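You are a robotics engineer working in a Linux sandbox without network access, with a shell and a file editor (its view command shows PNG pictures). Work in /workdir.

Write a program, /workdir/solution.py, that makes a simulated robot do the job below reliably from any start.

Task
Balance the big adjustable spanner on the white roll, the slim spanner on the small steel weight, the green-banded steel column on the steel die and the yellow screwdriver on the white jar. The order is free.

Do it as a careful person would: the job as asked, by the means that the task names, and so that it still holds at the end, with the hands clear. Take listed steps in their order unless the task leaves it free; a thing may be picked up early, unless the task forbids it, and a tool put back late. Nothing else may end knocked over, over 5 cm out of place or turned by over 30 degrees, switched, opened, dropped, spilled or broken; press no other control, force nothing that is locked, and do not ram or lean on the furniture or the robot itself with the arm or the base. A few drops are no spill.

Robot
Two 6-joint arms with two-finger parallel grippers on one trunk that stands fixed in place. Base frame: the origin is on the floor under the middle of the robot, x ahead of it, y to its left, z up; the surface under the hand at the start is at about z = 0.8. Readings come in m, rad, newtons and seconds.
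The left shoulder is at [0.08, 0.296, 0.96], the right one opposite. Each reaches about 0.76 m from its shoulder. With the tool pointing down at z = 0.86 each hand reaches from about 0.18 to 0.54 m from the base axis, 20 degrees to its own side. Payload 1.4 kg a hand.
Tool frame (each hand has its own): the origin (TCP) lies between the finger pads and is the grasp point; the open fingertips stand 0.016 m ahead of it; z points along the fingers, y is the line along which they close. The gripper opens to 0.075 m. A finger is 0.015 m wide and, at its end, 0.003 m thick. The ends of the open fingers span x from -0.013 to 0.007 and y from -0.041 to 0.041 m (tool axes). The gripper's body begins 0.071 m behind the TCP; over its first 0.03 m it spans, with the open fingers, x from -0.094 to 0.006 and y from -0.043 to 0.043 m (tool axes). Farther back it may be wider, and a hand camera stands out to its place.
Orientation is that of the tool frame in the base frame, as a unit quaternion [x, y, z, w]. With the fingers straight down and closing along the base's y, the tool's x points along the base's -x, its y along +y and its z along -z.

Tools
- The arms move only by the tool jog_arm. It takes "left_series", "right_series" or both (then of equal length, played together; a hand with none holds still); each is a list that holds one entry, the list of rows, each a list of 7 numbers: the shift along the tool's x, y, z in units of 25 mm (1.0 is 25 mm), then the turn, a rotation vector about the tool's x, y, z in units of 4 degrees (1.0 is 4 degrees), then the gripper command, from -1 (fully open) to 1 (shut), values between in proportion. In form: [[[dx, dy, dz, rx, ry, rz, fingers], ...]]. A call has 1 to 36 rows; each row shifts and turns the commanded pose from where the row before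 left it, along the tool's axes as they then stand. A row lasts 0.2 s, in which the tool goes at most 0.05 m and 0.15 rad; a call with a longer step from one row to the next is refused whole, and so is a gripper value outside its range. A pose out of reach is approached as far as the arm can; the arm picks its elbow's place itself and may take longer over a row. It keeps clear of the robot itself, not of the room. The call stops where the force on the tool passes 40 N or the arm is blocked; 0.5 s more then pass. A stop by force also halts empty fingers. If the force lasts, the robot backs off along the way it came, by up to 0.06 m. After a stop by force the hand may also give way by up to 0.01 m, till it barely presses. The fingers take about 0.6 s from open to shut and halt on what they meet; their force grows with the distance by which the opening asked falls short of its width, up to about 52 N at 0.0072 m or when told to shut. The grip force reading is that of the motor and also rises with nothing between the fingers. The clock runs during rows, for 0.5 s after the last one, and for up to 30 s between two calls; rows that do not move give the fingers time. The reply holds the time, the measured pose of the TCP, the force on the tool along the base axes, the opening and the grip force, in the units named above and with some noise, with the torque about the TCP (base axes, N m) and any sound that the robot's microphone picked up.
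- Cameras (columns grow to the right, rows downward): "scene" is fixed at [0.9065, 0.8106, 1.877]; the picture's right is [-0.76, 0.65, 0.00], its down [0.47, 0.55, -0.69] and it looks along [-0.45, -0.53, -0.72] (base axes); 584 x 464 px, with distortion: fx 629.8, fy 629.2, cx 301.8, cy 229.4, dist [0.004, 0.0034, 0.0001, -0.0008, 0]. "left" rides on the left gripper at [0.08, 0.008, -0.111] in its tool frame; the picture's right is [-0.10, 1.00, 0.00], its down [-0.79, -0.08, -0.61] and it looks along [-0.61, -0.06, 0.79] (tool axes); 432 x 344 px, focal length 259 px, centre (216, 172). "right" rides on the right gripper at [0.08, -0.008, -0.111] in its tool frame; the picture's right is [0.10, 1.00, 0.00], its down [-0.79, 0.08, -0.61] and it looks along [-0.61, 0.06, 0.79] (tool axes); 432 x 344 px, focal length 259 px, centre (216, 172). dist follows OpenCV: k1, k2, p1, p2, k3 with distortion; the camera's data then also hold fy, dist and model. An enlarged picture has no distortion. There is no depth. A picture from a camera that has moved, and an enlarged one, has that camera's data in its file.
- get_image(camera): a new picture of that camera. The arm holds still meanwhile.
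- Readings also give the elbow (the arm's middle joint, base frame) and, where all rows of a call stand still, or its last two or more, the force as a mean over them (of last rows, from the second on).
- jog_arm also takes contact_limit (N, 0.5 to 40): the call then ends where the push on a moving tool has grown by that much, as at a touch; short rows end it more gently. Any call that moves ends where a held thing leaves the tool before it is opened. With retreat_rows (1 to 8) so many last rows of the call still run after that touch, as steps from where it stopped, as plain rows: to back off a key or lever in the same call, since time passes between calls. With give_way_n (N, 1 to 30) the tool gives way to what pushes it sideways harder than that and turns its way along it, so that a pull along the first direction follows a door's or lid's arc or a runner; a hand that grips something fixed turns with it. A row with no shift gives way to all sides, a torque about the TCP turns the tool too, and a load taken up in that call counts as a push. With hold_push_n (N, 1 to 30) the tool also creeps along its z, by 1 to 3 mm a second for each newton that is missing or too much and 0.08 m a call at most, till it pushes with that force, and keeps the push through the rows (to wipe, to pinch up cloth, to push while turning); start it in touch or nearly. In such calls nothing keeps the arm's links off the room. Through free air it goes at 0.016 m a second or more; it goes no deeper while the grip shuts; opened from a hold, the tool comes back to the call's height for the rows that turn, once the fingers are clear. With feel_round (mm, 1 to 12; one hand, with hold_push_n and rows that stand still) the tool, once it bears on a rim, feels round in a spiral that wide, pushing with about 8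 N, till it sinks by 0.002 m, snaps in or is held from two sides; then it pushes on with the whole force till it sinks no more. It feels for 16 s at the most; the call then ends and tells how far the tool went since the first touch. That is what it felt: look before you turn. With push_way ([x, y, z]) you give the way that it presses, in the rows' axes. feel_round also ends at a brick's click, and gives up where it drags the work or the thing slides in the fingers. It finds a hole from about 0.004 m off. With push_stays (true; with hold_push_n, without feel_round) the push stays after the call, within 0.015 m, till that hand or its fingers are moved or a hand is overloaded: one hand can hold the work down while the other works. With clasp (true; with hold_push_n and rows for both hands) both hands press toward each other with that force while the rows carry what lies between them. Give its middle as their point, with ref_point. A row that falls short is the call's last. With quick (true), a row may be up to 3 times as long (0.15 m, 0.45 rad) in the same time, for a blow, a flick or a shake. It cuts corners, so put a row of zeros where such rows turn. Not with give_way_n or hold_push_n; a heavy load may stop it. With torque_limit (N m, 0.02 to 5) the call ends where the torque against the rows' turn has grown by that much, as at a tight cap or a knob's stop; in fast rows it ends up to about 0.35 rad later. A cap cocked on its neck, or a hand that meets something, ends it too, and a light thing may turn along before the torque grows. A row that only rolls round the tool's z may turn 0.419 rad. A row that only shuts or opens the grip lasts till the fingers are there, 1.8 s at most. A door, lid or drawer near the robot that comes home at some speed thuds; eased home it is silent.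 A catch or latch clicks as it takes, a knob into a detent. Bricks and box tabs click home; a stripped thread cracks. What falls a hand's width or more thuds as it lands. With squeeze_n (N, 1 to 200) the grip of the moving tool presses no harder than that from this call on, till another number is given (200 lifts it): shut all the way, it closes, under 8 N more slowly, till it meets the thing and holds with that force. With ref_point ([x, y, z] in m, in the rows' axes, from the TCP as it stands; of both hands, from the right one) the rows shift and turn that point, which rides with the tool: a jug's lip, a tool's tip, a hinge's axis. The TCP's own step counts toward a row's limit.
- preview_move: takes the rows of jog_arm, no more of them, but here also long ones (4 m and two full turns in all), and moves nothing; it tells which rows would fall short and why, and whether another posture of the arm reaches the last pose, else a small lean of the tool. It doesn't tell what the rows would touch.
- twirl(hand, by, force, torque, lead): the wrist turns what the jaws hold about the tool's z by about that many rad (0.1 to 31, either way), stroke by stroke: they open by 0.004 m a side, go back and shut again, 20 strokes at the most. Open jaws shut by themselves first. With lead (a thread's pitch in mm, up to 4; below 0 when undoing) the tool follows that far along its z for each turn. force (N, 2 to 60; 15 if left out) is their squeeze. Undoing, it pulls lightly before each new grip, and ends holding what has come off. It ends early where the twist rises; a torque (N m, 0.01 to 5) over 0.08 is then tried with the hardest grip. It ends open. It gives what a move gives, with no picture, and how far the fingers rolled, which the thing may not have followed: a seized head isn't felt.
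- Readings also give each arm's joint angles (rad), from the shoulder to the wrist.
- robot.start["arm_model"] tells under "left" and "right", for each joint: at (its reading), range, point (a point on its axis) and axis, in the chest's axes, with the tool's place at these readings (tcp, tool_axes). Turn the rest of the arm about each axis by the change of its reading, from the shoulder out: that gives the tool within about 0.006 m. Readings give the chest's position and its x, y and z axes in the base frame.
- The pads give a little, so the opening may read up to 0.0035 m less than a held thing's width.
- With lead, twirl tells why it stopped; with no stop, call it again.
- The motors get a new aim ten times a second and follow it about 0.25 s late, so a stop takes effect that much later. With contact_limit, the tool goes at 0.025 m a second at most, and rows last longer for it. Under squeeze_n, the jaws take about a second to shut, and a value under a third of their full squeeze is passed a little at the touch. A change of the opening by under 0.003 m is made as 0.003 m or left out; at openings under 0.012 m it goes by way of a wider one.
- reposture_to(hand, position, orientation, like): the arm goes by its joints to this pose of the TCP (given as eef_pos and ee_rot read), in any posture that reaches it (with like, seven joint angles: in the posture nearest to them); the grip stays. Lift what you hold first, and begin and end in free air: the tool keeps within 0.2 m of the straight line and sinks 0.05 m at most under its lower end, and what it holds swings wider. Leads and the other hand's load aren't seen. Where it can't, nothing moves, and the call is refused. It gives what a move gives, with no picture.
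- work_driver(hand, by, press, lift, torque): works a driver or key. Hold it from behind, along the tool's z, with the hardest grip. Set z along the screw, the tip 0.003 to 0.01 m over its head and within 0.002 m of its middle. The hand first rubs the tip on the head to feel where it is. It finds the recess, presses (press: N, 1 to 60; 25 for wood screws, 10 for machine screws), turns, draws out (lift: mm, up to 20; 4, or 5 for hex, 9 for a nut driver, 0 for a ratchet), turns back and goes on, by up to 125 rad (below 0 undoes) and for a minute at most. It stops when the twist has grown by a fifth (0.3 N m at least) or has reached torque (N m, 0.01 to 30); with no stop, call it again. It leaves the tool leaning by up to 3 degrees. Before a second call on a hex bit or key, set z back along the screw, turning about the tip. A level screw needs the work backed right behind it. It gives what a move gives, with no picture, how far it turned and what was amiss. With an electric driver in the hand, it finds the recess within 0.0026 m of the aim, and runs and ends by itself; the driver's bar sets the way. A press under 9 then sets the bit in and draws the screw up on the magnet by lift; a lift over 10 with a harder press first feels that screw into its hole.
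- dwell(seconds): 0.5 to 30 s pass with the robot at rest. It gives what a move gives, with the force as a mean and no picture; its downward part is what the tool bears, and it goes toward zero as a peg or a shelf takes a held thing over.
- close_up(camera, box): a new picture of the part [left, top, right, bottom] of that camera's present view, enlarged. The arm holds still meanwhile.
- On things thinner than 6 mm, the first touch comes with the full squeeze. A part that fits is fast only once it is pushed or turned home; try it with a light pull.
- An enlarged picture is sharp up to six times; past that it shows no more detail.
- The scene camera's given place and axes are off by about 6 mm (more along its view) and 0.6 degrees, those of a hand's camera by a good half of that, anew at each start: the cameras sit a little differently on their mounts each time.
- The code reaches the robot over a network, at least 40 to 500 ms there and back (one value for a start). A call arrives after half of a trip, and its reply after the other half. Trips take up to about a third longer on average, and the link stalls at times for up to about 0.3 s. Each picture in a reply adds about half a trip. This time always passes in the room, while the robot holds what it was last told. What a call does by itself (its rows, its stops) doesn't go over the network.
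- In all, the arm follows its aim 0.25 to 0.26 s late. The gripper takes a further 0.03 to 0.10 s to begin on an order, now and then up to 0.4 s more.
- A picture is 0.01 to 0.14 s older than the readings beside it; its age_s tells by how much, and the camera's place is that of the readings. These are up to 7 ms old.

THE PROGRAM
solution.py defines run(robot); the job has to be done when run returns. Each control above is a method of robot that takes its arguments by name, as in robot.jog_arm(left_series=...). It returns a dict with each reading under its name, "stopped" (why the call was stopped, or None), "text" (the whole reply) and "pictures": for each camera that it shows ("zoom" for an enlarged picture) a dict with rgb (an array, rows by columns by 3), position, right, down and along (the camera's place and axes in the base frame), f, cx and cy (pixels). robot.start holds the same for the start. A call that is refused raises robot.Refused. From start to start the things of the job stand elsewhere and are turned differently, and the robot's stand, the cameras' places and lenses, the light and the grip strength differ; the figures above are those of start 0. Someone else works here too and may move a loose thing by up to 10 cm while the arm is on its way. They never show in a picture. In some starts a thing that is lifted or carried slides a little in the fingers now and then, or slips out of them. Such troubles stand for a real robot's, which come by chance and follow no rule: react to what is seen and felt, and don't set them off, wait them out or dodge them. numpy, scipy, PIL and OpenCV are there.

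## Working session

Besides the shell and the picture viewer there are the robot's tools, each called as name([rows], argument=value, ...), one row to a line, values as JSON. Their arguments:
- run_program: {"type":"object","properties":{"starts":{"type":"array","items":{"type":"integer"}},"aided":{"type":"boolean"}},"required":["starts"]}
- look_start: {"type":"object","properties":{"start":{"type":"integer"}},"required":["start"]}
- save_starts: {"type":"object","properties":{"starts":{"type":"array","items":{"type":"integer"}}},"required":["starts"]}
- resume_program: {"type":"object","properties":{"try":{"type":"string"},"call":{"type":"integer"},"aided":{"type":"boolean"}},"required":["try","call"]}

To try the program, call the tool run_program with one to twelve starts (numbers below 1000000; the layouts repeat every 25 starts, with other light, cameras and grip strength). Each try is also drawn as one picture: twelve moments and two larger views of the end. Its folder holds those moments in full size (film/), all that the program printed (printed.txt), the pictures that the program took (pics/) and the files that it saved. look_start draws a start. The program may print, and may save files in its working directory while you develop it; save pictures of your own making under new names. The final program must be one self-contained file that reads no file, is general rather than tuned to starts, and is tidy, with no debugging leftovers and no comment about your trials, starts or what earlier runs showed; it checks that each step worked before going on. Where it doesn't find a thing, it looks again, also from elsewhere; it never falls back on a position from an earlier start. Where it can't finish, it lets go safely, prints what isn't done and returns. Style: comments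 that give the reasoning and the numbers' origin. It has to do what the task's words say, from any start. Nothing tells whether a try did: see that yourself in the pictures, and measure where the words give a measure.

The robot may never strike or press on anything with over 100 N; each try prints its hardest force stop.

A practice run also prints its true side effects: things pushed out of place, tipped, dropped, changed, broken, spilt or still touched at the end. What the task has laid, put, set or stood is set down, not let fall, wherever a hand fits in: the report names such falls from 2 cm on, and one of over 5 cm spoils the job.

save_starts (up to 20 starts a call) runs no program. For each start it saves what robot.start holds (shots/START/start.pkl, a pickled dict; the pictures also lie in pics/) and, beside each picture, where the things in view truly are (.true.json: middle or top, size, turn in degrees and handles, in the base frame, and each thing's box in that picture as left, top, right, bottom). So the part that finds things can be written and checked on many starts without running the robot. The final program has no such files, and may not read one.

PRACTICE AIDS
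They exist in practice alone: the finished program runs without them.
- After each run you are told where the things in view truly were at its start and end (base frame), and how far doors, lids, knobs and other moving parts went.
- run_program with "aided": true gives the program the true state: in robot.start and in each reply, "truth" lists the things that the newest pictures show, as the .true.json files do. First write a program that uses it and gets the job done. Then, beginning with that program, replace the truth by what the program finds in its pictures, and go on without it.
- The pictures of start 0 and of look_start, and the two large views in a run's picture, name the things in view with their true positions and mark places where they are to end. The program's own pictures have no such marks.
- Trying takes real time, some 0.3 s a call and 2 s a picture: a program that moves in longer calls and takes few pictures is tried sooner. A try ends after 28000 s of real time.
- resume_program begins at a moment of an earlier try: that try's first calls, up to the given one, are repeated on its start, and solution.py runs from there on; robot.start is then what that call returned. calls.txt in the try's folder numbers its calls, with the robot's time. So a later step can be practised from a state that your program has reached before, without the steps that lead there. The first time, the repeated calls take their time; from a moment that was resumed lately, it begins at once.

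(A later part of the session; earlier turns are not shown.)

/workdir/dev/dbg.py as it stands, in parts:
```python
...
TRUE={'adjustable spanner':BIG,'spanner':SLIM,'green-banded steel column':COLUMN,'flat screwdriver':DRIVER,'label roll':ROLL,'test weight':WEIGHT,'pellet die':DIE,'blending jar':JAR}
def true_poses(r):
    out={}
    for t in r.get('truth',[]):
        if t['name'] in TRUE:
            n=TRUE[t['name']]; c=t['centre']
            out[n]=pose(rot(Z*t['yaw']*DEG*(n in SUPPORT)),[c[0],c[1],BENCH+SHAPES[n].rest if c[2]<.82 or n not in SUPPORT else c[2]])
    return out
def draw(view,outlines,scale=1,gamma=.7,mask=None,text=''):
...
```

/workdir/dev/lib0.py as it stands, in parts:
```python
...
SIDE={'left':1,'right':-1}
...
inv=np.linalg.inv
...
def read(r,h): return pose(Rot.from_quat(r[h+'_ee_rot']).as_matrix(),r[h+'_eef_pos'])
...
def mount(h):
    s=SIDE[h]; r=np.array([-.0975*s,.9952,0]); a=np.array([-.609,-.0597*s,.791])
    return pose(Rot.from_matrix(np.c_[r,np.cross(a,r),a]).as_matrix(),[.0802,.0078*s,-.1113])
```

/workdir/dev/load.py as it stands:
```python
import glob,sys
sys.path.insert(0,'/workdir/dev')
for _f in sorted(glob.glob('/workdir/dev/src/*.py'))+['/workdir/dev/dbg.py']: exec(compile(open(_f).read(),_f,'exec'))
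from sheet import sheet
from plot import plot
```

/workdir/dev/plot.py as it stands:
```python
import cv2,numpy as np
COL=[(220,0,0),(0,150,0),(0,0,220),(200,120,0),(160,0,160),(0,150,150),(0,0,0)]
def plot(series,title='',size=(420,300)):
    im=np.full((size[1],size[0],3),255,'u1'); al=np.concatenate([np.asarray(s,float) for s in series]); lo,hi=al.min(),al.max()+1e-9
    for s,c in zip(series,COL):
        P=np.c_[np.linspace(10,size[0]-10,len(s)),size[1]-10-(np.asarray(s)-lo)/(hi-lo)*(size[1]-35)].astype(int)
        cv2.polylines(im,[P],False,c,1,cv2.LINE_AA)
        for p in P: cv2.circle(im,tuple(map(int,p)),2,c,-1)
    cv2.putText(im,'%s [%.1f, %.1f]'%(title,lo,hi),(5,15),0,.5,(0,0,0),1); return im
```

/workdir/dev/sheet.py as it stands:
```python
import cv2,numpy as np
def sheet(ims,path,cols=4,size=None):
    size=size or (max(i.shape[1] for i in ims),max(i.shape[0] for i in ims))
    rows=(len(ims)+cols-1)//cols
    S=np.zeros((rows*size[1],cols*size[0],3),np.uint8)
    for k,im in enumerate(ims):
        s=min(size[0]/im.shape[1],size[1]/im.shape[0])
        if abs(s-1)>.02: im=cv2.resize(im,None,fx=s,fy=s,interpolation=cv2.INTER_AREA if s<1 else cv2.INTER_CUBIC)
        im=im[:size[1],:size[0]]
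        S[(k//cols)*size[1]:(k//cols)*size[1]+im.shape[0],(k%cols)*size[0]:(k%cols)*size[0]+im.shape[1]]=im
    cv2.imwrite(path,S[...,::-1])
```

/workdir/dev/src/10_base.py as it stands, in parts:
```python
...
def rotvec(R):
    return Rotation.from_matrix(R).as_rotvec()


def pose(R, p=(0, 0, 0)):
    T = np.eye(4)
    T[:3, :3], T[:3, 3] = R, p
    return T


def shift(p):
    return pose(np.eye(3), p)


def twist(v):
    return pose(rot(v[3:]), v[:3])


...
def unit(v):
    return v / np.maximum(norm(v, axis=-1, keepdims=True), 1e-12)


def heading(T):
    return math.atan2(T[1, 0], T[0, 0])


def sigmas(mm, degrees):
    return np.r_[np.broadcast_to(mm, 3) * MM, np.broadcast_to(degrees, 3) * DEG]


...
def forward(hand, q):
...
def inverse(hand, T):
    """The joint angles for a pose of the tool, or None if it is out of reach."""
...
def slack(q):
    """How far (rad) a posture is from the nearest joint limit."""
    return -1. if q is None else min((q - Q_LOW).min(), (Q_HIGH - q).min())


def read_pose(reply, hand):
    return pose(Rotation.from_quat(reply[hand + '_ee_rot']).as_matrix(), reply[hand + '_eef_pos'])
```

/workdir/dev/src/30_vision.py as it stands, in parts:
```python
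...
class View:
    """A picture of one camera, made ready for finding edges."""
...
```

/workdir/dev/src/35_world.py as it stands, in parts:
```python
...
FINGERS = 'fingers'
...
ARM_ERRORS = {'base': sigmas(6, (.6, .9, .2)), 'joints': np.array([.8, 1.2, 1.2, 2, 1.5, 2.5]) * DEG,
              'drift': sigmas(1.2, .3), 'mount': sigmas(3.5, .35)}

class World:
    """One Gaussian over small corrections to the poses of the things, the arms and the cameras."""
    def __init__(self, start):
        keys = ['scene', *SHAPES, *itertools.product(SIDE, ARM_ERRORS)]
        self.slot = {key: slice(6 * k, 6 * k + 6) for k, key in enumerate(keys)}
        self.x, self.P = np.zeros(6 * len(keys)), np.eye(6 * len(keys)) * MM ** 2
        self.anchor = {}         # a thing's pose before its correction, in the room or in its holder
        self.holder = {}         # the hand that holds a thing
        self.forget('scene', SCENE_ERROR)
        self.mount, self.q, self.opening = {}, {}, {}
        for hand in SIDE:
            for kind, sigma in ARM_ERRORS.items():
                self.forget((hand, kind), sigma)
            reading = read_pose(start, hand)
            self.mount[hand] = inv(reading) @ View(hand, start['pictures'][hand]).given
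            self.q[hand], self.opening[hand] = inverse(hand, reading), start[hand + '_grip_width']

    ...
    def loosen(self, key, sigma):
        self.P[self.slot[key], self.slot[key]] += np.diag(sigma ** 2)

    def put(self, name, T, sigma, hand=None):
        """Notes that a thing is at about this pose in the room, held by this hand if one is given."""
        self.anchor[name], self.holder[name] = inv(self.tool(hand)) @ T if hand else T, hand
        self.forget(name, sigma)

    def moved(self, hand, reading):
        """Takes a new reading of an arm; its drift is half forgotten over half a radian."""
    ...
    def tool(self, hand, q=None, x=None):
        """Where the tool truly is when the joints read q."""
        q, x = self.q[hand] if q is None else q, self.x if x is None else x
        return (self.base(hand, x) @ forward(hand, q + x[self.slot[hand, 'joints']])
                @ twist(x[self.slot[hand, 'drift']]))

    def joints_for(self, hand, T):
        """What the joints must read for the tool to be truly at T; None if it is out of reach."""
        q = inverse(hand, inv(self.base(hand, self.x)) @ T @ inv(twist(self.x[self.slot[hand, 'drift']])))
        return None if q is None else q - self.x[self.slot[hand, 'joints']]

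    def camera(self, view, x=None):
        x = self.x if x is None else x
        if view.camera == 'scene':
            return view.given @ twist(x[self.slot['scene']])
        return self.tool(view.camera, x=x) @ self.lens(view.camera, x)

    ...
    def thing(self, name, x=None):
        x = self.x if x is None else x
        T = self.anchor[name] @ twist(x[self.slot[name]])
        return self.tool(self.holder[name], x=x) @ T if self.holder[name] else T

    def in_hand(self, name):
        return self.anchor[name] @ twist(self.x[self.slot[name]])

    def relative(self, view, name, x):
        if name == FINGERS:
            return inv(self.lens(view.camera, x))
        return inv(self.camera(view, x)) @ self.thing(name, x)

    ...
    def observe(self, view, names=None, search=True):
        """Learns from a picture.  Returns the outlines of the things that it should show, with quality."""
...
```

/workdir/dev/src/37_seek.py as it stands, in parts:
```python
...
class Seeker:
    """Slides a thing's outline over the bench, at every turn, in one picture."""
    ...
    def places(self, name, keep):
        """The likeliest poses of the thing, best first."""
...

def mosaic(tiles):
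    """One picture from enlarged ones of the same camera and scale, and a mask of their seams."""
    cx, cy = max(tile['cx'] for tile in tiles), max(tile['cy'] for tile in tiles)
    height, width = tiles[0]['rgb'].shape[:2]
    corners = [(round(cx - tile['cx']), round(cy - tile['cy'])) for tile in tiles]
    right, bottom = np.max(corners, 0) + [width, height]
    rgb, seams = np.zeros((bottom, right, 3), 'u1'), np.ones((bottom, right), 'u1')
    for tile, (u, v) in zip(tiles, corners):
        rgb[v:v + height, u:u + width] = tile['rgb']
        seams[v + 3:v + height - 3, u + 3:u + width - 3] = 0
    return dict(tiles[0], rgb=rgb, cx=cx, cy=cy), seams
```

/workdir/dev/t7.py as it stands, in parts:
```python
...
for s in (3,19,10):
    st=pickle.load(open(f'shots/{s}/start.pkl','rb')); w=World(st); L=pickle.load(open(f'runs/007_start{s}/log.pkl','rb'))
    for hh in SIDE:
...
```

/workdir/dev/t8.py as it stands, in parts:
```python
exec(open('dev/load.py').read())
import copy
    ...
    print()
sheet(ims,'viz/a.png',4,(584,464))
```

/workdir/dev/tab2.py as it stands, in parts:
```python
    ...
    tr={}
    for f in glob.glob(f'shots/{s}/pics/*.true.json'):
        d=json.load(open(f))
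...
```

```bash
cd /workdir; python3 - <<'E'
s=open('dev/src/37_seek.py').read()
a=s.index("def mosaic"); 
s=s[:a]+'''def mosaic(tiles):
    """One picture from four enlarged quarters (the top left first), and a mask of their seams."""
    first = tiles[0]
    height, width = first['rgb'].shape[:2]
    rgb, seams = np.zeros((2 * height, 2 * width, 3), 'u1'), np.ones((2 * height, 2 * width), 'u1')
    for tile in tiles:
        k = first['f'] / tile['f']
        move = np.array([[k, 0, first['cx'] - k * tile['cx']], [0, k, first['cy'] - k * tile['cy']]])
        cv2.warpAffine(tile['rgb'], move, rgb.shape[1::-1], rgb, borderMode=cv2.BORDER_TRANSPARENT)
        inner = np.pad(np.ones(np.array(tile['rgb'].shape[:2]) - 8, 'u1'), 4)
        seams[cv2.warpAffine(inner, move, rgb.shape[1::-1]) > 0] = 0
    return dict(first, rgb=rgb), seams


'''
open('dev/src/37_seek.py','w').write(s)
s=open('dev/src/35_world.py').read()
s=s.replace("'mount': sigmas(3.5, .35)","'mount': sigmas((2.5, 2.5, 5), .25)")
open('dev/src/35_world.py','w').write(s)
E
cat > dev/t9.py <<'E'
exec(open('dev/load.py').read())
rng=np.random.default_rng(0); ims=[]
for s in map(int,sys.argv[1:]):
    st=pickle.load(open(f'shots/{s}/start.pkl','rb')); w=World(st); L=pickle.load(open(f'runs/007_start{s}/log.pkl','rb')); tr={}
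    for l in L: tr.update(true_poses(l[3]))
    c=rng.normal(0,.008,2)
    for n,T in tr.items(): w.put(n,shift([*(c+rng.normal(0,.001,2)),0])@T@pose(rot(Z*rng.normal(0,.01))),sigmas((1.5,1.5,.3),(.3,.3,1)))
    J=np.zeros((len(w.x),2))
    for n,T in tr.items(): J[w.slot[n]][:3]=T[:2,:3].T
    w.P+=J@J.T*.01**2
    for h,k,r,p in L:
        if h=='scene': continue
        w.opening[h]=r[h+'_grip_width']; v=View(h,list(p['pictures'].values())[0])
        if k in('finger','fingerz'):
            if r[h+'_grip_width']>.07: w.observe(v,[FINGERS],k=='finger')
            continue
        w.moved(h,v.given@inv(w.mount[h])); pre={n:w.relative(v,n,w.x) for n in tr}; t=time.time(); o=w.observe(v); t=time.time()-t
        d=[norm(w.relative(v,n,w.x)[:3,3]-pre[n][:3,3])*1e3 for n in o]
        print(s,h[0],k,'%.1fs'%t,'moved %.1f'%np.mean(d or [0]),' '.join('%s %.2f'%(n[:3],x.quality) for n,x in o.items())) if np.mean(d or [0])>1.5 or min([x.quality for x in o.values()]+[1])<.25 else 0
        ims.append(draw(v,o))
    print(np.array([(w.thing(n)[:3,3]-tr[n][:3,3])*1e3 for n in tr]).T)
sheet(ims[::3][:16],'viz/a.png',4)
E
python3 dev/t9.py 19 10
```

```text
19 l 0 0.6s moved 16.4 wei 0.72 die 0.58 scr 0.49 sli 0.59 adj 0.54 col 0.58
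19 l 1 0.4s moved 4.0 die 0.55 rol 0.75 col 0.56 adj 0.61
19 l 2 0.7s moved 6.7 jar 0.69 wei 0.63 die 0.47 rol 0.71 scr 0.58 sli 0.58 adj 0.56 col 0.64
19 l 2 0.8s moved 2.1 jar 0.72 wei 0.55 die 0.47 rol 0.69 scr 0.60 sli 0.57 adj 0.60 col 0.59
19 l 3 0.7s moved 2.3 jar 0.70 wei 0.69 die 0.46 rol 0.71 sli 0.52 scr 0.59 adj 0.52
19 l 4 0.5s moved 1.7 die 0.55 rol 0.85 sli 0.70 adj 0.54 col 0.65
19 l 4 0.5s moved 2.4 die 0.56 sli 0.67 adj 0.59 col 0.64
19 l 5 0.8s moved 3.4 jar 0.67 wei 0.59 die 0.50 rol 0.81 sli 0.65 adj 0.56 scr 0.67 col 0.45
19 l 8 0.5s moved 2.1 die 0.57 adj 0.63 sli 0.72 col 0.55 scr 0.56
19 l 9 0.5s moved 2.2 die 0.52 adj 0.50 sli 0.68 col 0.56 scr 0.39
19 r 0 0.7s moved 10.3 die 0.52 wei 0.66 jar 0.60 adj 0.54 sli 0.67 scr 0.59
19 r 1 0.6s moved 4.8 die 0.48 wei 0.36 col 0.50 adj 0.42 sli 0.55 scr 0.56
19 r 1 0.6s moved 2.5 die 0.50 wei 0.44 col 0.52 adj 0.41 sli 0.56 scr 0.45
19 r 2 0.5s moved 1.8 die 0.57 wei 0.53 adj 0.55 sli 0.63 scr 0.57
19 r 3 0.7s moved 3.0 rol 0.70 die 0.50 wei 0.35 jar 0.70 adj 0.44 col 0.42 sli 0.51
19 r 3 0.6s moved 2.0 rol 0.79 die 0.50 wei 0.37 jar 0.68 adj 0.42 col 0.45 sli 0.55
19 r 4 0.6s moved 1.7 die 0.53 adj 0.54 sli 0.58 col 0.51 scr 0.53
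19 r 5 0.6s moved 2.1 die 0.60 wei 0.65 jar 0.71 sli 0.64 col 0.49 scr 0.49
19 r 6 0.7s moved 1.8 die 0.48 wei 0.48 jar 0.67 sli 0.67 col 0.34 scr 0.61
19 r 7 0.5s moved 1.9 die 0.55 adj 0.59 sli 0.64 scr 0.44 col 0.51
19 r 8 0.7s moved 1.8 wei 0.60 die 0.50 rol 0.75 sli 0.64 adj 0.54 scr 0.52 col 0.49
19 r 9 0.5s moved 1.7 jar 0.67 wei 0.66 sli 0.72 scr 0.62
19 r 9 0.5s moved 2.6 jar 0.67 wei 0.66 sli 0.64 scr 0.62
[[ 1.3  3.5  2.3  2.9  2.7  2.8  2.   2.7]
 [ 1.7 -1.1  0.9  0.2 -0.3  0.  -1.   0.1]
 [-0.2 -0.   0.3 -0.2  0.6 -0.4 -1.   0.8]]
10 l 0 0.6s moved 14.5 jar 0.70 wei 0.57 sli 0.58 adj 0.54
10 l 0 0.5s moved 1.7 jar 0.71 wei 0.58 sli 0.57 adj 0.56
10 l 1 0.6s moved 7.4 wei 0.70 die 0.61 sli 0.67 adj 0.56 col 0.61
10 l 2 0.5s moved 1.8 die 0.61 rol 0.80 col 0.66 adj 0.70
10 l 2 0.5s moved 2.4 die 0.62 rol 0.82 col 0.61 adj 0.65
10 l 3 0.4s moved 3.3 die 0.57 sli 0.46 adj 0.60 col 0.65
10 l 3 0.5s moved 1.8 wei 0.74 die 0.57 sli 0.52 adj 0.61 col 0.68
10 l 4 0.5s moved 5.9 die 0.49 rol 0.82 adj 0.56 col 0.55
10 l 5 0.4s moved 3.2 jar 0.69 wei 0.62 scr 0.63
10 l 6 0.4s moved 1.6 jar 0.69 wei 0.53 scr 0.53
10 l 6 0.4s moved 1.9 jar 0.71 wei 0.54 scr 0.59
10 l 7 0.5s moved 2.9 die 0.60 adj 0.53 sli 0.72 col 0.59
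10 l 7 0.5s moved 1.8 die 0.59 wei 0.41 adj 0.50 sli 0.72 col 0.57
10 l 8 0.4s moved 2.3 die 0.60 adj 0.55 col 0.59
10 l 8 0.4s moved 2.2 die 0.58 adj 0.53 col 0.57
10 l 9 0.4s moved 2.3 wei 0.67 jar 0.61 sli 0.58 scr 0.74
10 l 9 0.4s moved 1.7 wei 0.70 jar 0.66 sli 0.61 scr 0.71
10 r 0 0.6s moved 6.4 die 0.35 col 0.52 adj 0.50 sli 0.32
10 r 0 0.5s moved 2.1 die 0.48 col 0.49 adj 0.54 sli 0.42
10 r 1 0.5s moved 4.7 die 0.57 adj 0.58 sli 0.60 scr 0.59
10 r 2 0.6s moved 3.3 die 0.54 wei 0.50 jar 0.52 col 0.37 adj 0.55 scr 0.46
10 r 2 0.5s moved 0.4 die 0.52 wei 0.45 jar 0.19 col 0.39 adj 0.51 scr 0.46
10 r 2 0.3s moved 1.5 die 0.54 wei 0.50 jar 0.58 col 0.39 adj 0.56 scr 0.48
10 r 3 0.4s moved 2.3 wei 0.64 jar 0.51 sli 0.72 scr 0.67
10 r 4 0.6s moved 2.2 die 0.55 wei 0.48 jar 0.69 adj 0.50 col 0.57 sli 0.42 scr 0.49
10 r 4 0.6s moved 2.6 die 0.56 wei 0.44 jar 0.71 adj 0.51 sli 0.44 scr 0.55
10 r 5 0.4s moved 2.5 wei 0.41 sli 0.52 scr 0.59
10 r 5 0.4s moved 1.8 wei 0.45 sli 0.56 scr 0.56
10 r 6 0.7s moved 1.6 die 0.57 wei 0.50 jar 0.79 adj 0.47 col 0.62 sli 0.49 scr 0.75
10 r 6 0.7s moved 2.4 die 0.57 wei 0.51 jar 0.73 adj 0.54 col 0.60 sli 0.48 scr 0.74
10 r 7 0.4s moved 3.2 die 0.57 adj 0.43 col 0.60
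10 r 7 0.4s moved 1.6 die 0.53 adj 0.50 col 0.59
10 r 9 0.5s moved 1.8 jar 0.65 wei 0.61 sli 0.66 adj 0.54 scr 0.61
[[-0.3  0.8  0.1  1.3  0.7  0.8  1.4  2.2]
 [-1.4 -3.7 -3.4 -3.3 -4.4 -3.6 -3.8 -2.8]
 [-0.3 -0.1  0.2  0.   0.3 -0.  -0.9  0.9]]
```

```bash
cd /workdir/dev/src; cat > 40_plan.py <<'E'
# ---------------------------------------------------------------------------------------------
# Planning: how to hold each tool, at what turn to leave it, and in which order.

class Handling:
    """How a tool is held and laid (mm along its x, unless said otherwise).

    balance: the point that goes over the middle of the support.
    grips:   where to hold it, with the hand's camera toward its -x end and toward its +x end.
    width:   what the fingers measure there.
    tips:    height of the fingertips over the bench while they shut.
    under:   how far its underside, where it meets the support, lies below its origin.
    tilts:   sideways leans of the hand (degrees) that its section allows.
    """

    def __init__(self, balance, grips, width, tips, under, tilts=(0,)):
        self.balance, self.grips, self.width = np.array(balance) * MM, np.array(grips) * MM, width * MM
        self.tips, self.under, self.tilts = tips * MM, under * MM, np.array(tilts) * DEG
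        self.opening = self.width + 18 * MM


# The thin tools are held to one side of their balance point, so that the fingers pass beside the
# narrow support and the camera has it in view.
HANDLING = {
    BIG: Handling(balance=(26, 0), grips=(12, 12), width=20.5, tips=.5, under=7),
    SLIM: Handling(balance=(6, 0), grips=(28, -16), width=13.5, tips=0, under=1.8),
    COLUMN: Handling(balance=(0, 0), grips=(18, -18), width=9.6, tips=.5, under=4.8, tilts=(0, -8, 8, -15, 15)),
    DRIVER: Handling(balance=(-42, 0), grips=(-45, -45), width=31, tips=3, under=15.3,
                     tilts=(0, -10, 10, -20, 20, -28, 28)),
}
PAD = np.array([1, 0, 12]) * MM          # the middle of what grips, in tool axes
RISE = 30 * MM                           # the straight stretch above every grasp and every support
PARKED = np.array([-1.55, .1, 1.65, 1.35, 1.57, 0])      # swung out to the side, over the floor


def fingertips(opening):
    return np.array([(x, side * (opening / 2 / MM + y), z)
                     for x, z in ((7, 16), (-8, 12)) for y in (0, 3) for side in (1, -1)]) * MM


def hand_points(opening):
    """Points on the outside of the hand, in tool axes."""
    points = []
    for z, far, thick in ((16, -4, 3), (4, -16, 5), (-12, -29, 8), (-30, -44, 15), (-50, -60, 23), (-66, -60, 25)):
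        points += [(x, side * (opening / 2 / MM + y), z) for x in np.linspace(far, 7, 2 + int(-far / 15))
                   for y in (0, thick) for side in (1, -1)]
    points += itertools.product(np.linspace(-94, 8, 7), np.linspace(-60, 60, 7), (-71,))      # body and rail
    points += itertools.product((-94, -44, 8), (-45, 0, 45), (-105, -150, -200))              # motor and wrist
    points += itertools.product((30, 55, 75, 100), (-25, 0, 25), (-98, -130))                 # camera on its stalk
    return np.array(points) * MM


def beads(name):
    """A tool as a row of balls: middles and radii."""
    rows = {BIG: [(-97, 11), (25, 12), (45, 23), (82, 27)], SLIM: [(-77, 11), (-60, 7), (50, 9), (73, 15)],
            COLUMN: [(-73, 7), (73, 7)], DRIVER: [(-94, 17), (-45, 16), (-10, 13), (5, 4), (100, 4)]}[name]
    x, radius = np.array(rows).T * MM
    along = np.linspace(x[0], x[-1], 21)
    return np.outer(along, X), np.interp(along, x, radius)


def tool_points(name):
    middles, radii = beads(name)
    thick = np.minimum(radii, SHAPES[name].top)
    return np.vstack([middles + np.outer(r, way) for r, way in ((radii, Y), (radii, -Y), (thick, -Z))]
                     + [middles[[0, -1]] + np.outer(radii[[0, -1]] * [-1, 1], X)])


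def gap(points, name, T):
    """The least distance from the points to a thing at pose T."""
    local, shape = at(inv(T), points), SHAPES[name]
    if name in SUPPORT:
        middles, radii = beads(name)
        aside = (np.hypot(local[:, :1] - middles[:, 0], local[:, 1:2]) - radii).min(1)
        over = abs(local[:, 2]) - shape.top
    else:
        aside, over = np.hypot(local[:, 0], local[:, 1]) - shape.radius, local[:, 2] - shape.top
    return float((np.hypot(np.maximum(aside, 0), np.maximum(over, 0)) + np.minimum(np.maximum(aside, over), 0)).min())


def crowding(distance):
    """The cost of passing this near to something: nothing from 30 mm on, prohibitive under about 6 mm."""
    return (max(0., 30 * MM - distance) / (18 * MM)) ** 2 + 20 * max(0., 1 - distance / (8 * MM))


def grasp_pose(name, flip, lean, tilt, grip=None):
    """The tool frame in a lying thing's axes: leaning along the thing, and tilted across it."""
    how = HANDLING[name]
    R = rot(flip * math.pi * Z) @ rot(tilt * X) @ rot(-lean * Y) @ DOWN
    lowest = (fingertips(how.opening) @ R.T)[:, 2].min()
    p = np.array([0, 0, how.tips - SHAPES[name].rest - lowest])
    pad = R @ PAD
    p[0] = (how.grips[flip] if grip is None else grip) - pad[0]
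    p[1] = -p[2] * math.tan(tilt) * (-1) ** flip        # the thing's axis stays midway between the pads
    return pose(R, p)


def resting_pose(name, support, yaw):
    """A tool lying level on its support, which stands at the pose `support`."""
    how = HANDLING[name]
    top = support[:3, 3] + (SHAPES[SUPPORT[name]].top + how.under) * Z
    return pose(rot(yaw * Z), top) @ shift([*-how.balance, 0])


class Move:
    """One way to bring a tool from `start` to `end`; `grasp` is the hand's pose in the tool's axes."""

    def __init__(self, name, hand, grasp, start, end, cost):
        self.name, self.hand, self.grasp, self.start, self.end, self.cost = name, hand, grasp, start, end, cost

    def sweep(self, T):
        """What the hand and the tool take up while the tool is at T."""
        opening = HANDLING[self.name].opening
        return np.vstack([at(T @ self.grasp, hand_points(opening)), at(T, tool_points(self.name))])


class Planner:
    def __init__(self, world):
        self.world = world
        self.free = None         # corners of the stretch of bench known to be clear of tall furniture

    def note_free_ground(self):
        """The things were laid clear of the monitors and the oven, so the ground that they span is free."""
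        points = np.vstack([at(self.world.thing(name), SHAPES[name].points)[:, :2]
                            for name in self.world.anchor if not self.world.holder[name]]
                           + ([] if self.free is None else [self.free]))
        self.free = np.array([points.min(0), points.max(0)])

    def trespass(self, points):
        """The cost of reaching out beyond that ground; there is open floor on the robot's side."""
        points = points[points[:, 0] > self.free[0, 0]]
        beyond = np.r_[0, points[:, 0] - self.free[1, 0], points[:, 1] - self.free[1, 1], self.free[0, 1] - points[:, 1]]
        return (max(0., beyond.max() - 20 * MM) / (40 * MM)) ** 2

    def strain(self, hand, T):
        """The cost of working at T: the arm is least exact near its limits and needs room to correct."""
        least = min(slack(self.world.joints_for(hand, shift(up * Z) @ T)) for up in (0, RISE))
        return math.inf if least < .04 else (max(0., .3 - least) / .2) ** 2

    def grasps(self, name, T, hands=SIDE):
        """The ways to grasp a tool lying at T: cost, hand, the hand's pose in the tool's axes."""
        found = []
        for hand, flip, lean, tilt in itertools.product(hands, (0, 1), np.arange(-20, 45, 5) * DEG, HANDLING[name].tilts):
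            grasp = grasp_pose(name, flip, lean, tilt)
            cost = self.strain(hand, T @ grasp) + (lean / DEG / (30 if lean > 0 else 15)) ** 2 + (tilt / DEG / 18) ** 2
            if cost < math.inf:
                points = at(T @ grasp, hand_points(HANDLING[name].opening))
                body = points[hand_points(0)[:, 2] < -40 * MM]
                found.append((cost + crowding(body[:, 2].min() - BENCH) + self.trespass(points), hand, grasp))
        return found

    def moves(self, name, start, grasps, obstacles, keep=24):
        """The best ways to bring a tool to its support, each ending at a different turn."""
        support, options = self.world.thing(SUPPORT[name]), []
        for cost, hand, grasp in grasps:
            if norm(support[:2, 3] - SHOULDER[hand][:2]) > .72:
                continue
            if start is not None:
                points = at(start @ grasp, hand_points(HANDLING[name].opening))
                cost += sum(crowding(gap(points, other, self.world.thing(other))) for other in obstacles)
            for yaw in np.arange(0, 360, 10) * DEG:
                end = resting_pose(name, support, yaw)
                options.append((cost + self.strain(hand, end @ grasp), yaw, Move(name, hand, grasp, start, end, 0)))
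        best = {}
        for cost, yaw, move in sorted(options, key=lambda option: option[0]):
            if cost < best.get(yaw, (math.inf,))[0]:
                points = move.sweep(move.end)
                move.cost = cost + self.trespass(points) + sum(
                    crowding(gap(points, other, self.world.thing(other))) for other in obstacles if other != SUPPORT[name])
                best[yaw] = min(best.get(yaw, (math.inf,)), (move.cost, move), key=lambda option: option[0])
        return [move for _, move in sorted(best.values(), key=lambda option: option[0])[:keep]]

    def next_move(self, names):
        """The first move of the cheapest order, counting how each tool is in the others' way before and after."""
        fixed = [other for other in self.world.anchor if other not in names]
        moves = {name: self.moves(name, self.world.thing(name), self.grasps(name, self.world.thing(name)), fixed)
                 for name in names}
        names = [name for name in names if moves[name]]
        if not names:
            return None
        sweeps = {name: [np.vstack([move.sweep(move.start), move.sweep(move.end)]) for move in moves[name]] for name in names}

        def spread(table, *axes):
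            """Lays a table of costs along its tools' axes of the table of all choices."""
            table = np.array(table).transpose(np.argsort([names.index(name) for name in axes]))
            return table.reshape([len(moves[name]) if name in axes else 1 for name in names])

        before = {}              # what it costs to do a before b
        for a, b in itertools.permutations(names, 2):
            lying = [crowding(gap(points, b, self.world.thing(b))) for points in sweeps[a]]
            placed = [[crowding(gap(points, a, move.end) - 10 * MM) for points in sweeps[b]] for move in moves[a]]
            before[a, b] = spread(lying, a) + spread(placed, a, b)
        alone = sum(spread([move.cost for move in moves[name]], name) for name in names)
        options = []
        for order in itertools.permutations(names):
            # The column is the easiest to upset, so it is best left till late.
            total = alone + sum(before[pair] + .3 * (pair[0] == COLUMN) for pair in itertools.combinations(order, 2))
            choice = np.unravel_index(total.argmin(), total.shape)
            options.append((total.min(), [moves[name][choice[names.index(name)]] for name in order]))
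        self.last = min(options, key=lambda option: option[0])
        return self.last[1][0]

    def above(self, hand, T, height):
        """Joint angles for the pose T raised by `height`: drawn in or leant outward if it must be."""
        out = unit((T[:3, 3] - SHOULDER[hand]) * [1, 1, 0])
        changes = sorted(itertools.product(range(0, 160, 8), range(-30, 45, 3)), key=lambda c: c[0] / 8 + abs(c[1]) / 2)
        for inward, lean in changes:
            R = rot(lean * DEG * np.cross(out, Z)) @ T[:3, :3]
            q = self.world.joints_for(hand, pose(R, T[:3, 3] + height * Z - inward * MM * out))
            if slack(q) > .04:
                return q
        return None

    def route(self, hand, q_from, q_to, load=None):
        """Postures from one to the other: the lowest way over the things that passes them widely."""
        world = self.world
        points = hand_points(world.opening[hand])
        if load:
            points = np.vstack([points, at(world.in_hand(load), tool_points(load))])
        others = [(name, world.thing(name)) for name in world.anchor if name != load]
        ends = [world.tool(hand, q) for q in (q_from, q_to)]

        def risk(q):
            P = at(world.tool(hand, q), points)
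            nearest = min([P[:, 2].min() - BENCH] + [gap(P, name, T) for name, T in others])
            return crowding(nearest) + self.trespass(P)

        allowed, options = max(risk(q_from), risk(q_to)), []
        for level, tuck in itertools.product((0, .9, .93, .96, .99, 1.02), (0, .5, 1)):
            via = [q if T[2, 3] >= level else self.above(hand, T, level - T[2, 3]) for q, T in zip((q_from, q_to), ends)]
            if any(q is None for q in via):
                continue
            middle = (via[0] + via[1]) / 2
            middle[1:4] += tuck * (PARKED - middle)[1:4]
            way = [q_from, via[0], middle, via[1], q_to]
            worst = max(risk(a + (b - a) * t) for a, b in zip(way, way[1:])
                        for t in np.linspace(0, 1, 2 + int(abs(b - a).max() / .08)))
            options.append((max(worst - allowed, 0) + 3 * max(level - .87, 0) + .2 * tuck, way))
            if options[-1][0] == 0:
                break
        return min(options, key=lambda option: option[0])[1]


E
cd /workdir; cat > dev/t10.py <<'E'
exec(open('dev/load.py').read())
import json
for s in map(int,sys.argv[1:]):
    st=pickle.load(open(f'shots/{s}/start.pkl','rb')); w=World(st); tr={}
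    for f in glob.glob(f'shots/{s}/pics/*.true.json'):
        d=json.load(open(f)); tr.update(true_poses({'truth':d if isinstance(d,list) else d['things']}))
    for n,T in tr.items(): w.put(n,T,ON_BENCH)
    p=Planner(w); p.note_free_ground(); t=time.time(); p.next_move(list(SUPPORT)); c,ms=p.last
    def desc(m):
        z=m.grasp[:3,2]; fl=int(m.grasp[0,0]>0); return '%s %s f%d l%3d t%3d %.1f'%(m.name[:3],m.hand[0],fl,round(math.asin(z[0])/DEG*(-1)**fl),round(math.atan2(z[1],-z[2])/DEG),m.cost)
    print('%2d %.0fs %5.1f'%(s,time.time()-t,c),' | '.join(desc(m) for m in ms))
E
python3 dev/t10.py $(seq 0 24)
```

```text
 0 2s   3.7 scr l f1 l 15 t  0 0.4 | sli l f1 l -5 t  0 0.3 | col r f0 l 40 t -8 2.1 | adj r f0 l 20 t  0 0.5
 1 2s   2.5 adj r f0 l  0 t  0 0.1 | scr l f0 l  5 t 10 0.3 | sli l f0 l  0 t  0 0.2 | col r f0 l 40 t  0 1.9
 2 3s   4.0 adj r f0 l  0 t  0 0.7 | scr l f1 l 15 t-10 1.0 | sli l f0 l 10 t  0 0.2 | col l f1 l-15 t 15 2.2
 3 4s   3.7 adj r f1 l  0 t  0 0.0 | scr l f1 l  0 t  0 0.1 | col r f1 l 35 t  0 2.3 | sli l f1 l 30 t  0 1.0
 4 3s   2.9 adj r f1 l 25 t  0 1.3 | sli r f0 l  5 t  0 0.0 | scr r f1 l 30 t 10 1.5 | col r f1 l 10 t  0 0.1
 5 3s   1.4 adj r f0 l 10 t  0 0.2 | scr l f1 l  5 t 10 0.5 | sli r f1 l 10 t  0 0.1 | col r f0 l  5 t  8 0.5
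 6 3s   0.9 adj r f0 l  0 t  0 0.0 | sli l f0 l 10 t  0 0.1 | scr l f0 l 10 t  0 0.6 | col r f0 l  0 t  8 0.2
 7 2s   5.0 adj r f0 l  0 t  0 0.0 | sli r f0 l 30 t  0 1.4 | scr l f0 l 10 t-10 3.2 | col r f1 l 10 t -8 0.3
 8 2s   3.1 adj r f0 l 10 t  0 0.1 | scr l f0 l  5 t 28 2.5 | sli r f0 l  0 t  0 0.2 | col r f0 l 15 t  0 0.2
 9 3s   1.4 adj r f0 l  0 t  0 0.0 | sli l f1 l 20 t  0 0.4 | scr l f0 l  0 t  0 0.1 | col r f0 l 25 t -8 0.9
10 3s   0.8 adj r f0 l  5 t  0 0.1 | sli l f0 l  0 t  0 0.0 | scr l f1 l  5 t-10 0.5 | col r f1 l  5 t  0 0.1
11 3s   3.2 adj r f0 l 10 t  0 0.1 | sli l f1 l 30 t  0 1.0 | scr l f0 l  0 t 10 0.4 | col l f0 l 35 t -8 1.6
12 3s   1.9 adj r f1 l  0 t  0 0.0 | scr l f1 l 15 t  0 0.4 | sli l f1 l 25 t  0 0.9 | col r f0 l 15 t -8 0.6
13 3s   2.2 adj r f0 l 10 t  0 0.3 | sli r f1 l 15 t  0 0.2 | scr r f0 l 35 t  0 1.5 | col r f0 l 10 t  0 0.1
14 1s   3.5 adj r f1 l  5 t  0 1.4 | scr l f1 l 25 t  0 0.7 | col r f1 l 30 t -8 1.3
15 3s   5.2 adj r f1 l  0 t  0 0.0 | sli r f1 l  0 t  0 0.2 | scr l f1 l  0 t-28 4.2 | col r f0 l 10 t-15 0.8
16 3s   2.6 adj r f0 l  0 t  0 0.0 | scr r f0 l  0 t-20 1.3 | sli r f0 l-10 t  0 0.6 | col r f0 l 25 t  0 0.7
17 3s   1.1 adj r f0 l  0 t  0 0.0 | sli l f1 l  0 t  0 0.0 | scr l f1 l 20 t  0 0.6 | col l f0 l -5 t  8 0.5
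18 2s   4.3 adj r f1 l  5 t  0 0.0 | sli r f0 l 25 t  0 0.7 | scr l f1 l 35 t 20 2.9 | col r f1 l 20 t -8 0.6
19 3s   3.6 adj r f1 l  0 t  0 0.0 | scr l f1 l 30 t-20 2.7 | sli l f0 l -5 t  0 0.6 | col r f0 l 10 t  0 0.1
20 3s   1.1 adj r f1 l  0 t  0 0.0 | sli l f0 l 20 t  0 0.4 | scr l f0 l  5 t  0 0.1 | col r f1 l 10 t  8 0.5
21 2s   2.7 adj r f1 l 20 t  0 0.5 | scr l f1 l 15 t-10 1.2 | sli l f1 l  0 t  0 0.0 | col r f1 l 30 t  0 1.1
22 2s   2.6 adj r f0 l  0 t  0 0.0 | sli r f0 l  0 t  0 0.3 | scr l f1 l 35 t-10 1.9 | col r f0 l 10 t -8 0.3
23 3s   2.1 adj r f1 l  0 t  0 0.0 | sli l f0 l 20 t  0 0.5 | scr l f1 l  0 t  0 1.3 | col r f0 l  0 t -8 0.3
24 2s   2.4 adj r f0 l  0 t  0 0.0 | sli l f1 l 35 t  0 1.7 | scr l f0 l 20 t  0 0.5 | col r f0 l 10 t  0 0.1
```

```bash
cd /workdir/dev/src; cat > 50_arm.py <<'E'
# ---------------------------------------------------------------------------------------------
# Moving an arm and looking through its camera.

class Trouble(Exception):
    """A step did not work out; the message says what was seen or felt."""


class Arm:
    def __init__(self, robot, world, hand):
        self.robot, self.world, self.hand = robot, world, hand
        self.reading = read_pose(robot.start, hand)
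        self.command = self.reading.copy()       # rows are steps from the commanded pose, so it is tracked
        self.fingers = -1.
        self.load = None                         # the tool in this hand

    @property
    def q(self):
        return self.world.q[self.hand]

    @property
    def opening(self):
        return self.world.opening[self.hand]

    @property
    def tool(self):
        return self.world.tool(self.hand)

    def play(self, poses, **options):
        """Commands the poses one after another, a row for each."""
        for first in range(0, len(poses), 36):
            rows = []
            for T in poses[first:first + 36]:
                step = inv(self.command) @ T
                rows.append([*(step[:3, 3] / (25 * MM)).tolist(), *(rotvec(step[:3, :3]) / (4 * DEG)).tolist(), self.fingers])
                self.command = T
            reply = self.robot.jog_arm(**{self.hand + '_series': [rows]}, **options)
            self.reading = read_pose(reply, self.hand)
            self.world.moved(self.hand, self.reading)
            self.world.opening[self.hand] = reply[self.hand + '_grip_width']
            if reply['stopped']:
                self.command = self.reading.copy()
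                raise Trouble('the %s arm stopped: %s' % (self.hand, reply['stopped']))

    def travel(self, way, speed=.15):
        """Goes through the postures, straight in the joints, at some m/s, easing in and out."""
        corners = [self.command]
        for a, b in zip(way, way[1:]):
            corners += [forward(self.hand, a + (b - a) * t) for t in np.linspace(0, 1, 2 + int(abs(b - a).max() / .05))[1:]]
        steps = [inv(a) @ b for a, b in zip(corners, corners[1:])]
        steps = [np.r_[step[:3, 3], rotvec(step[:3, :3])] for step in steps]
        # A row lasts 0.2 s; a turn counts as the way of a point 0.25 m out.
        rows = np.cumsum([0] + [max(norm(step[:3]), .25 * norm(step[3:]), 1e-6) / (.2 * speed) for step in steps])
        pace = np.r_[.3, .6, np.ones(int(rows[-1])), .6, .3]
        where = np.interp(np.cumsum(pace) / pace.sum() * rows[-1], rows, np.arange(len(rows)))
        index = np.minimum(where.astype(int), len(steps) - 1)
        self.play([corners[k] @ twist((t - k) * steps[k]) for k, t in zip(index, where)])

    def aim(self, T):
        """The reading at which the tool is truly at T."""
        q = self.world.joints_for(self.hand, T)
        if slack(q) < -.02:
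            raise Trouble('a pose is out of the %s arm\'s reach' % self.hand)
        return forward(self.hand, q)

    def nudge(self, move, R=None, pace=8 * MM):
        """Shifts the command by `move` (base axes) and turns it to R, at `pace` a row."""
        turn = np.zeros(3) if R is None else rotvec(R @ self.command[:3, :3].T)
        goal = pose(rot(turn) @ self.command[:3, :3], self.command[:3, 3] + move)
        if slack(inverse(self.hand, goal)) < -.1:
            raise Trouble('a pose is out of the %s arm\'s reach' % self.hand)
        n = 1 + int(max(norm(move) / pace, norm(turn) / (6 * pace)))
        self.play([pose(rot(turn * t) @ self.command[:3, :3], self.command[:3, 3] + move * t) for t in np.arange(1, n + 1) / n])

    def settle(self, T, within=1.5 * MM):
        """Goes straight to T in free air, and makes up for the joints' friction in the level directions."""
        goal = self.aim(T)
        self.nudge(goal[:3, 3] - self.reading[:3, 3], goal[:3, :3])
        for _ in range(6):
            error = goal[:3, 3] - self.reading[:3, 3]
            if norm(error[:2]) < within and error[2] < 3 * MM:
                break
            self.nudge(error * [.8, .8, error[2] > 0])

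    def lower(self, T, within=.7 * MM):
        """Comes down to T in ever shorter steps, correcting sideways.  True if something stops it first.

        Friction lets the tool trail its command by some mm.  Once the tool has begun to follow, that
        lag is steady to about 1.5 mm; where it grows by 3 mm the tool bears on something, with a few N.
        """
        goal, stalled, following = self.aim(T), 0., False
        for _ in range(40):
            error = goal[:3, 3] - self.reading[:3, 3]
            height, aside = -error[2], norm(error[:2])
            if height < .3 * MM:
                return False
            step = max(.8 * MM, min(height / 2, 8 * MM))
            if aside > within + height / 5 and height > 1.2 * MM:
                step = 0.
            was = self.reading[2, 3]
            self.nudge(np.r_[.8 * error[:2], -step], goal[:3, :3], pace=4 * MM)
            sunk = was - self.reading[2, 3]
            following = following or sunk > .7 * MM
            stalled = max(0., stalled + step - 1.5 * sunk)
            if stalled > (3 if following else 12) * MM:
                return True
        return False

    def open_to(self, opening):
        self.fingers = float(1 - 2 * min(opening, 75 * MM) / (75 * MM))
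        self.play([self.command] * 2)

    def shut(self):
        self.fingers = 1.
        self.play([self.command] * 2)

    def view(self):
        return View(self.hand, self.robot.get_image(camera=self.hand)['pictures'][self.hand])


def enlarged(robot, view, pixels, most=4.):
    """A new, enlarged picture of the part of a view that holds these pixels."""
    pixels = np.clip(pixels, 0, view.size)
    low, high = pixels.min(0) - 8, pixels.max(0) + 8
    size = view.size * np.clip(((high - low) / view.size).max(), 1 / most, 1)
    corner = np.clip((low + high - size) / 2, 0, view.size - size)
    reply = robot.close_up(camera=view.camera, box=[int(v) for v in (*corner, *(corner + size))])
    return View(view.camera, reply['pictures']['zoom'])


E
cat > 60_job.py <<'E'
# ---------------------------------------------------------------------------------------------
# The job.

class Job:
    def __init__(self, robot):
        self.robot, self.world = robot, World(robot.start)
        self.planner = Planner(self.world)
        self.arms = {hand: Arm(robot, self.world, hand) for hand in SIDE}

    def go(self, arm, q):
        arm.travel(self.planner.route(arm.hand, arm.q, q, arm.load), .1 if arm.load else .18)

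    def look(self, arm, closely=()):
        """Looks through a hand's camera, then closer at the named things.  Gives each thing's quality."""
        view = arm.view()
        outlines = self.world.observe(view)
        pixels = [outlines[name].uv for name in closely if name in outlines]
        if pixels:
            closer = self.world.observe(enlarged(self.robot, view, np.vstack(pixels)), search=False)
            outlines.update({name: closer[name] for name in closely if name in closer})
        return {name: outline.quality for name, outline in outlines.items()}

    def prepare(self, arm):
        """Parks an arm, and there finds its camera's true place from the fingers against the bright floor."""
        raised = self.planner.above(arm.hand, arm.tool, max(0., .97 - arm.tool[2, 3]))
        arm.travel([arm.q, raised, np.r_[raised[0], PARKED[1:]], PARKED], .18)
        view = arm.view()
        outline = self.world.observe(view, [FINGERS])[FINGERS]
        self.world.observe(enlarged(self.robot, view, outline.uv[outline.P[:, 2] > -25 * MM]), [FINGERS], search=False)

    def survey(self):
        width, height = self.robot.start['pictures']['scene']['rgb'].shape[1::-1]
        tiles = [self.robot.close_up(camera='scene', box=[u, v, u + width // 2, v + height // 2])['pictures']['zoom']
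                 for v in (0, height // 2) for u in (0, width // 2)]
        picture, seams = mosaic(tiles)
        view = View('scene', picture)
        seeker = Seeker(self.world, view, WORK_AREA, seams)
        for name in SHAPES:
            self.world.put(name, seeker.places(name, 1)[0][1], ON_BENCH)
            self.world.x, self.world.P, _ = self.world.fit(view, [name], self.world.x, (2, 1.5, 1, 1, .5, .5))
        self.planner.note_free_ground()

    def pick(self, move):
        arm, name, world, how = self.arms[move.hand], move.name, self.world, HANDLING[move.name]

        def grasp(up):
            return shift(up * Z) @ world.thing(name) @ move.grasp

        arm.fingers = float(1 - 2 * how.opening / (75 * MM))
        self.go(arm, self.planner.above(arm.hand, grasp(0), .11))
        self.look(arm)
        self.go(arm, self.planner.above(arm.hand, grasp(0), .065))
        self.look(arm)
        arm.settle(grasp(RISE))
        self.look(arm, [name])
        arm.lower(grasp(9 * MM), 1.5 * MM)
        self.look(arm, [name])
        arm.lower(grasp(0), 1.5 * MM)
        self.look(arm, [name])
        arm.shut()
        world.put(name, world.thing(name), sigmas((2, 3, 2), (4, 2, 2)), arm.hand)
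        arm.load = name
        self.look(arm, [name])
        world.loosen((arm.hand, 'drift'), sigmas(1.5, .4))
        world.loosen(name, sigmas((1, .3, 1), (2, 2, 1)))
        arm.nudge(RISE * Z)
        self.look(arm, [name])

    def place(self, move):
        arm, name, world, support = self.arms[move.hand], move.name, self.world, SUPPORT[move.name]

        def laid(up):
            return shift(up * Z) @ resting_pose(name, world.thing(support), heading(move.end)) @ inv(world.in_hand(name))

        self.go(arm, self.planner.above(arm.hand, laid(0), .05))
        world.loosen(name, sigmas((2, .3, 1), (2, 2, 1)))
        self.look(arm, [name, support])
        arm.settle(laid(20 * MM))
        self.look(arm, [name, support])
        arm.lower(laid(6 * MM))
        self.look(arm, [support])
        arm.lower(laid(-.5 * MM))
        self.look(arm, [support])
        arm.open_to(arm.opening + 8 * MM)
        world.put(name, world.thing(name), sigmas((2, 2, 1), (4, 3, 2)))
        arm.load = None
        self.look(arm, [name, support])
        arm.open_to(HANDLING[name].opening + 6 * MM)
        arm.nudge(RISE * Z)
        self.go(arm, self.planner.above(arm.hand, arm.tool, .04))
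        self.look(arm, [name, support])

    def run(self):
        for arm in self.arms.values():
            self.prepare(arm)
        self.survey()
        todo, last = list(SUPPORT), None
        while todo:
            move = self.planner.next_move(todo)
            if move is None:
                break
            if last and last != move.hand:
                self.go(self.arms[last], PARKED)
            last = move.hand
            self.pick(move)
            self.place(move)
            todo.remove(move.name)
        self.go(self.arms[last], PARKED)


def run(robot):
    Job(robot).run()
E
cd /workdir; cat > dev/hook.py <<'E'
# dev only: logging
LOG=open('log.txt','w'); IMS=[]; TRUTH={}; CALLS=[0]; REC=[]
def note(*a): print('[%d]'%CALLS[0],*a,file=LOG,flush=True)
class Spy:
    def __init__(s,r): s.r=r; s.start=r.start; s.Refused=r.Refused
    def __getattr__(s,k):
        f=getattr(s.r,k)
        def g(**kw):
            CALLS[0]+=1; r=f(**kw); s.last=r
            for t in r.get('truth',None) or []:
                if t['name'] in TRUE: TRUTH[TRUE[t['name']]]=t
            if r.get('stopped'): note('STOPPED',r['stopped'])
            if 'sound' in r['text'].lower() or 'thud' in r['text'].lower(): note('SOUND',[l for l in r['text'].split('\n') if 'sound' in l.lower() or 'thud' in l.lower()])
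            return r
        return g
def rel6(T): return np.r_[T[:3,3]*1e3,rotvec(T[:3,:3])/DEG]
_obs=World.observe
def observe(s,view,names=None,search=True):
    import copy
    if RECORD: REC.append((len(IMS),copy.deepcopy({k:v for k,v in s.__dict__.items()}),view.camera,dict(rgb=view.rgb,f=view.f,cx=view.centre[0]+.5,cy=view.centre[1]+.5,position=view.given[:3,3],right=view.given[:3,0],down=view.given[:3,1],along=view.given[:3,2]),names,search,dict(TRUTH)))
    o=_obs(s,view,names,search); im=draw(view,o,text=str(len(IMS))); cv2.imwrite('v%03d.jpg'%len(IMS),im[...,::-1]); IMS.append(0); return o
World.observe=observe; RECORD=True
CUR=[None]
_look=Job.look
def look(s,arm,*a,**k):
    q=_look(s,arm,*a,**k); w=s.world; m=CUR[0]; t=''
    if m is not None and m.name in w.anchor:
        n=m.name; T=w.thing(n); su=SUPPORT[n]
        if su in w.anchor and norm(T[:2,3]-w.thing(su)[:2,3])<.07 and T[2,3]>.83:
            t+='rest '+str(rel6(inv(resting_pose(n,w.thing(su),heading(T)))@T))
            if n in TRUTH and su in TRUTH:
                a=TRUTH[n]; d=rot(-a['yaw']*DEG*Z)@(np.array(TRUTH[su]['centre'])-a['centre'])*1e3; t+=' true sup@%.1f,%.1f z%.0f tilt%s'%(d[0],d[1],a['centre'][2]*1e3,a['tilt'])
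        else: t+='grasp '+str(rel6(inv(T)@arm.tool@inv(m.grasp)))
        if w.holder[n]: t+=' inhand '+str(rel6(m.grasp@w.in_hand(n)))
    note('v%d'%(len(IMS)-1),t,'w%.1f'%(arm.opening*1e3),' '.join('%s %.2f'%(n[:3],v) for n,v in q.items() if m is None or n in(m.name,SUPPORT[m.name]) or v<SEEN)); return q
Job.look=look
_pick=Job.pick
def pick(s,m,*a,**k):
    CUR[0]=m; z=m.grasp[:3,2]; fl=int(m.grasp[0,0]>0); note('PICK %s %s f%d l%3d t%3d %.1f'%(m.name,m.hand,fl,round(math.asin(z[0])/DEG*(-1)**fl),round(math.atan2(z[1],-z[2])/DEG),m.cost)); return _pick(s,m,*a,**k)
Job.pick=pick
_lower=Arm.lower
def lower(s,T,*a,**k):
    c=CALLS[0]; r=_lower(s,T,*a,**k); note('  lower n=%d touch=%s err'%(CALLS[0]-c,r),(s.tool[:3,3]-T[:3,3])*1e3,'lag',(s.reading[:3,3]-s.command[:3,3])*1e3); return r
Arm.lower=lower
def run(robot):
    import traceback
    try: Job(Spy(robot)).run()
    except Exception: note(traceback.format_exc()); print(traceback.format_exc()[-400:])
    pickle.dump(REC,open('rec.pkl','wb'))
E
cat > dev/mk.sh <<'E'
cd /workdir; cat dev/src/*.py dev/dbg.py dev/hook.py $1 > solution.py
E
sh dev/mk.sh; python3 -c "import ast;ast.parse(open('solution.py').read())"
```

```text
(no output)
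```

run_program(starts=[10], aided=true)

```text
start 10: the program ran to its end; ended at 62 s after 39 calls; force stops 0; side effects: none; picture: runs/011_start10/film.png
truly, at the start (base frame, m): adjustable spanner middle [0.324, -0.155, 0.808], turned 75.0 degrees; label roll middle [0.322, -0.461, 0.82], turned -82.0 degrees; spanner middle [0.313, 0.095, 0.804], turned -73.0 degrees; test weight middle [0.42, 0.105, 0.823], turned -40.0 degrees; green-banded steel column middle [0.494, -0.238, 0.807], turned -165.0 degrees; pellet die middle [0.421, -0.148, 0.833], turned 68.0 degrees; flat screwdriver middle [0.535, 0.245, 0.815], turned 108.0 degrees; blending jar middle [0.393, 0.266, 0.842], turned -19.0 degrees; pen middle [0.63, -0.026, 0.805], turned -90.0 degrees; columns drawer middle [0.45, 0.1, 0.622], slid to 0.0 (shut 0.0, open 0.38)
truly, at the end (base frame, m): adjustable spanner middle [0.315, -0.157, 0.808], turned 76.0 degrees; label roll middle [0.322, -0.461, 0.82], turned -82.0 degrees; spanner middle [0.313, 0.095, 0.804], turned -73.0 degrees; test weight middle [0.42, 0.105, 0.823], turned -40.0 degrees; green-banded steel column middle [0.494, -0.238, 0.807], turned -165.0 degrees; pellet die middle [0.421, -0.148, 0.833], turned 68.0 degrees; flat screwdriver middle [0.535, 0.245, 0.815], turned 108.0 degrees; blending jar middle [0.393, 0.266, 0.842], turned -19.0 degrees; pen middle [0.63, -0.026, 0.805], turned -90.0 degrees
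truly, parts that move: columns drawer slides from 0 (shut) to 380 (open) mm: 0 at the start, 0 to 0 on the way, 0 at the end
 - k) * steps[k]) for k, t in zip(index, where)])
    ~~~~~~~~~^^^^^^^^^^^^^^^^^^^^^^^^^^^^^^^^^^^^^^^^^^^^^^^^^^^^^^^^^^^^^^^^^^^^^^^^
  File "solution.py", line 1043, in play
    raise Trouble('the %s arm stopped: %s' % (self.hand, reply['stopped']))
<run_path>.Trouble: the right arm stopped: stopped in row 5 (right hand): the held thing left the tool; the commanded pose is now the measured one
```

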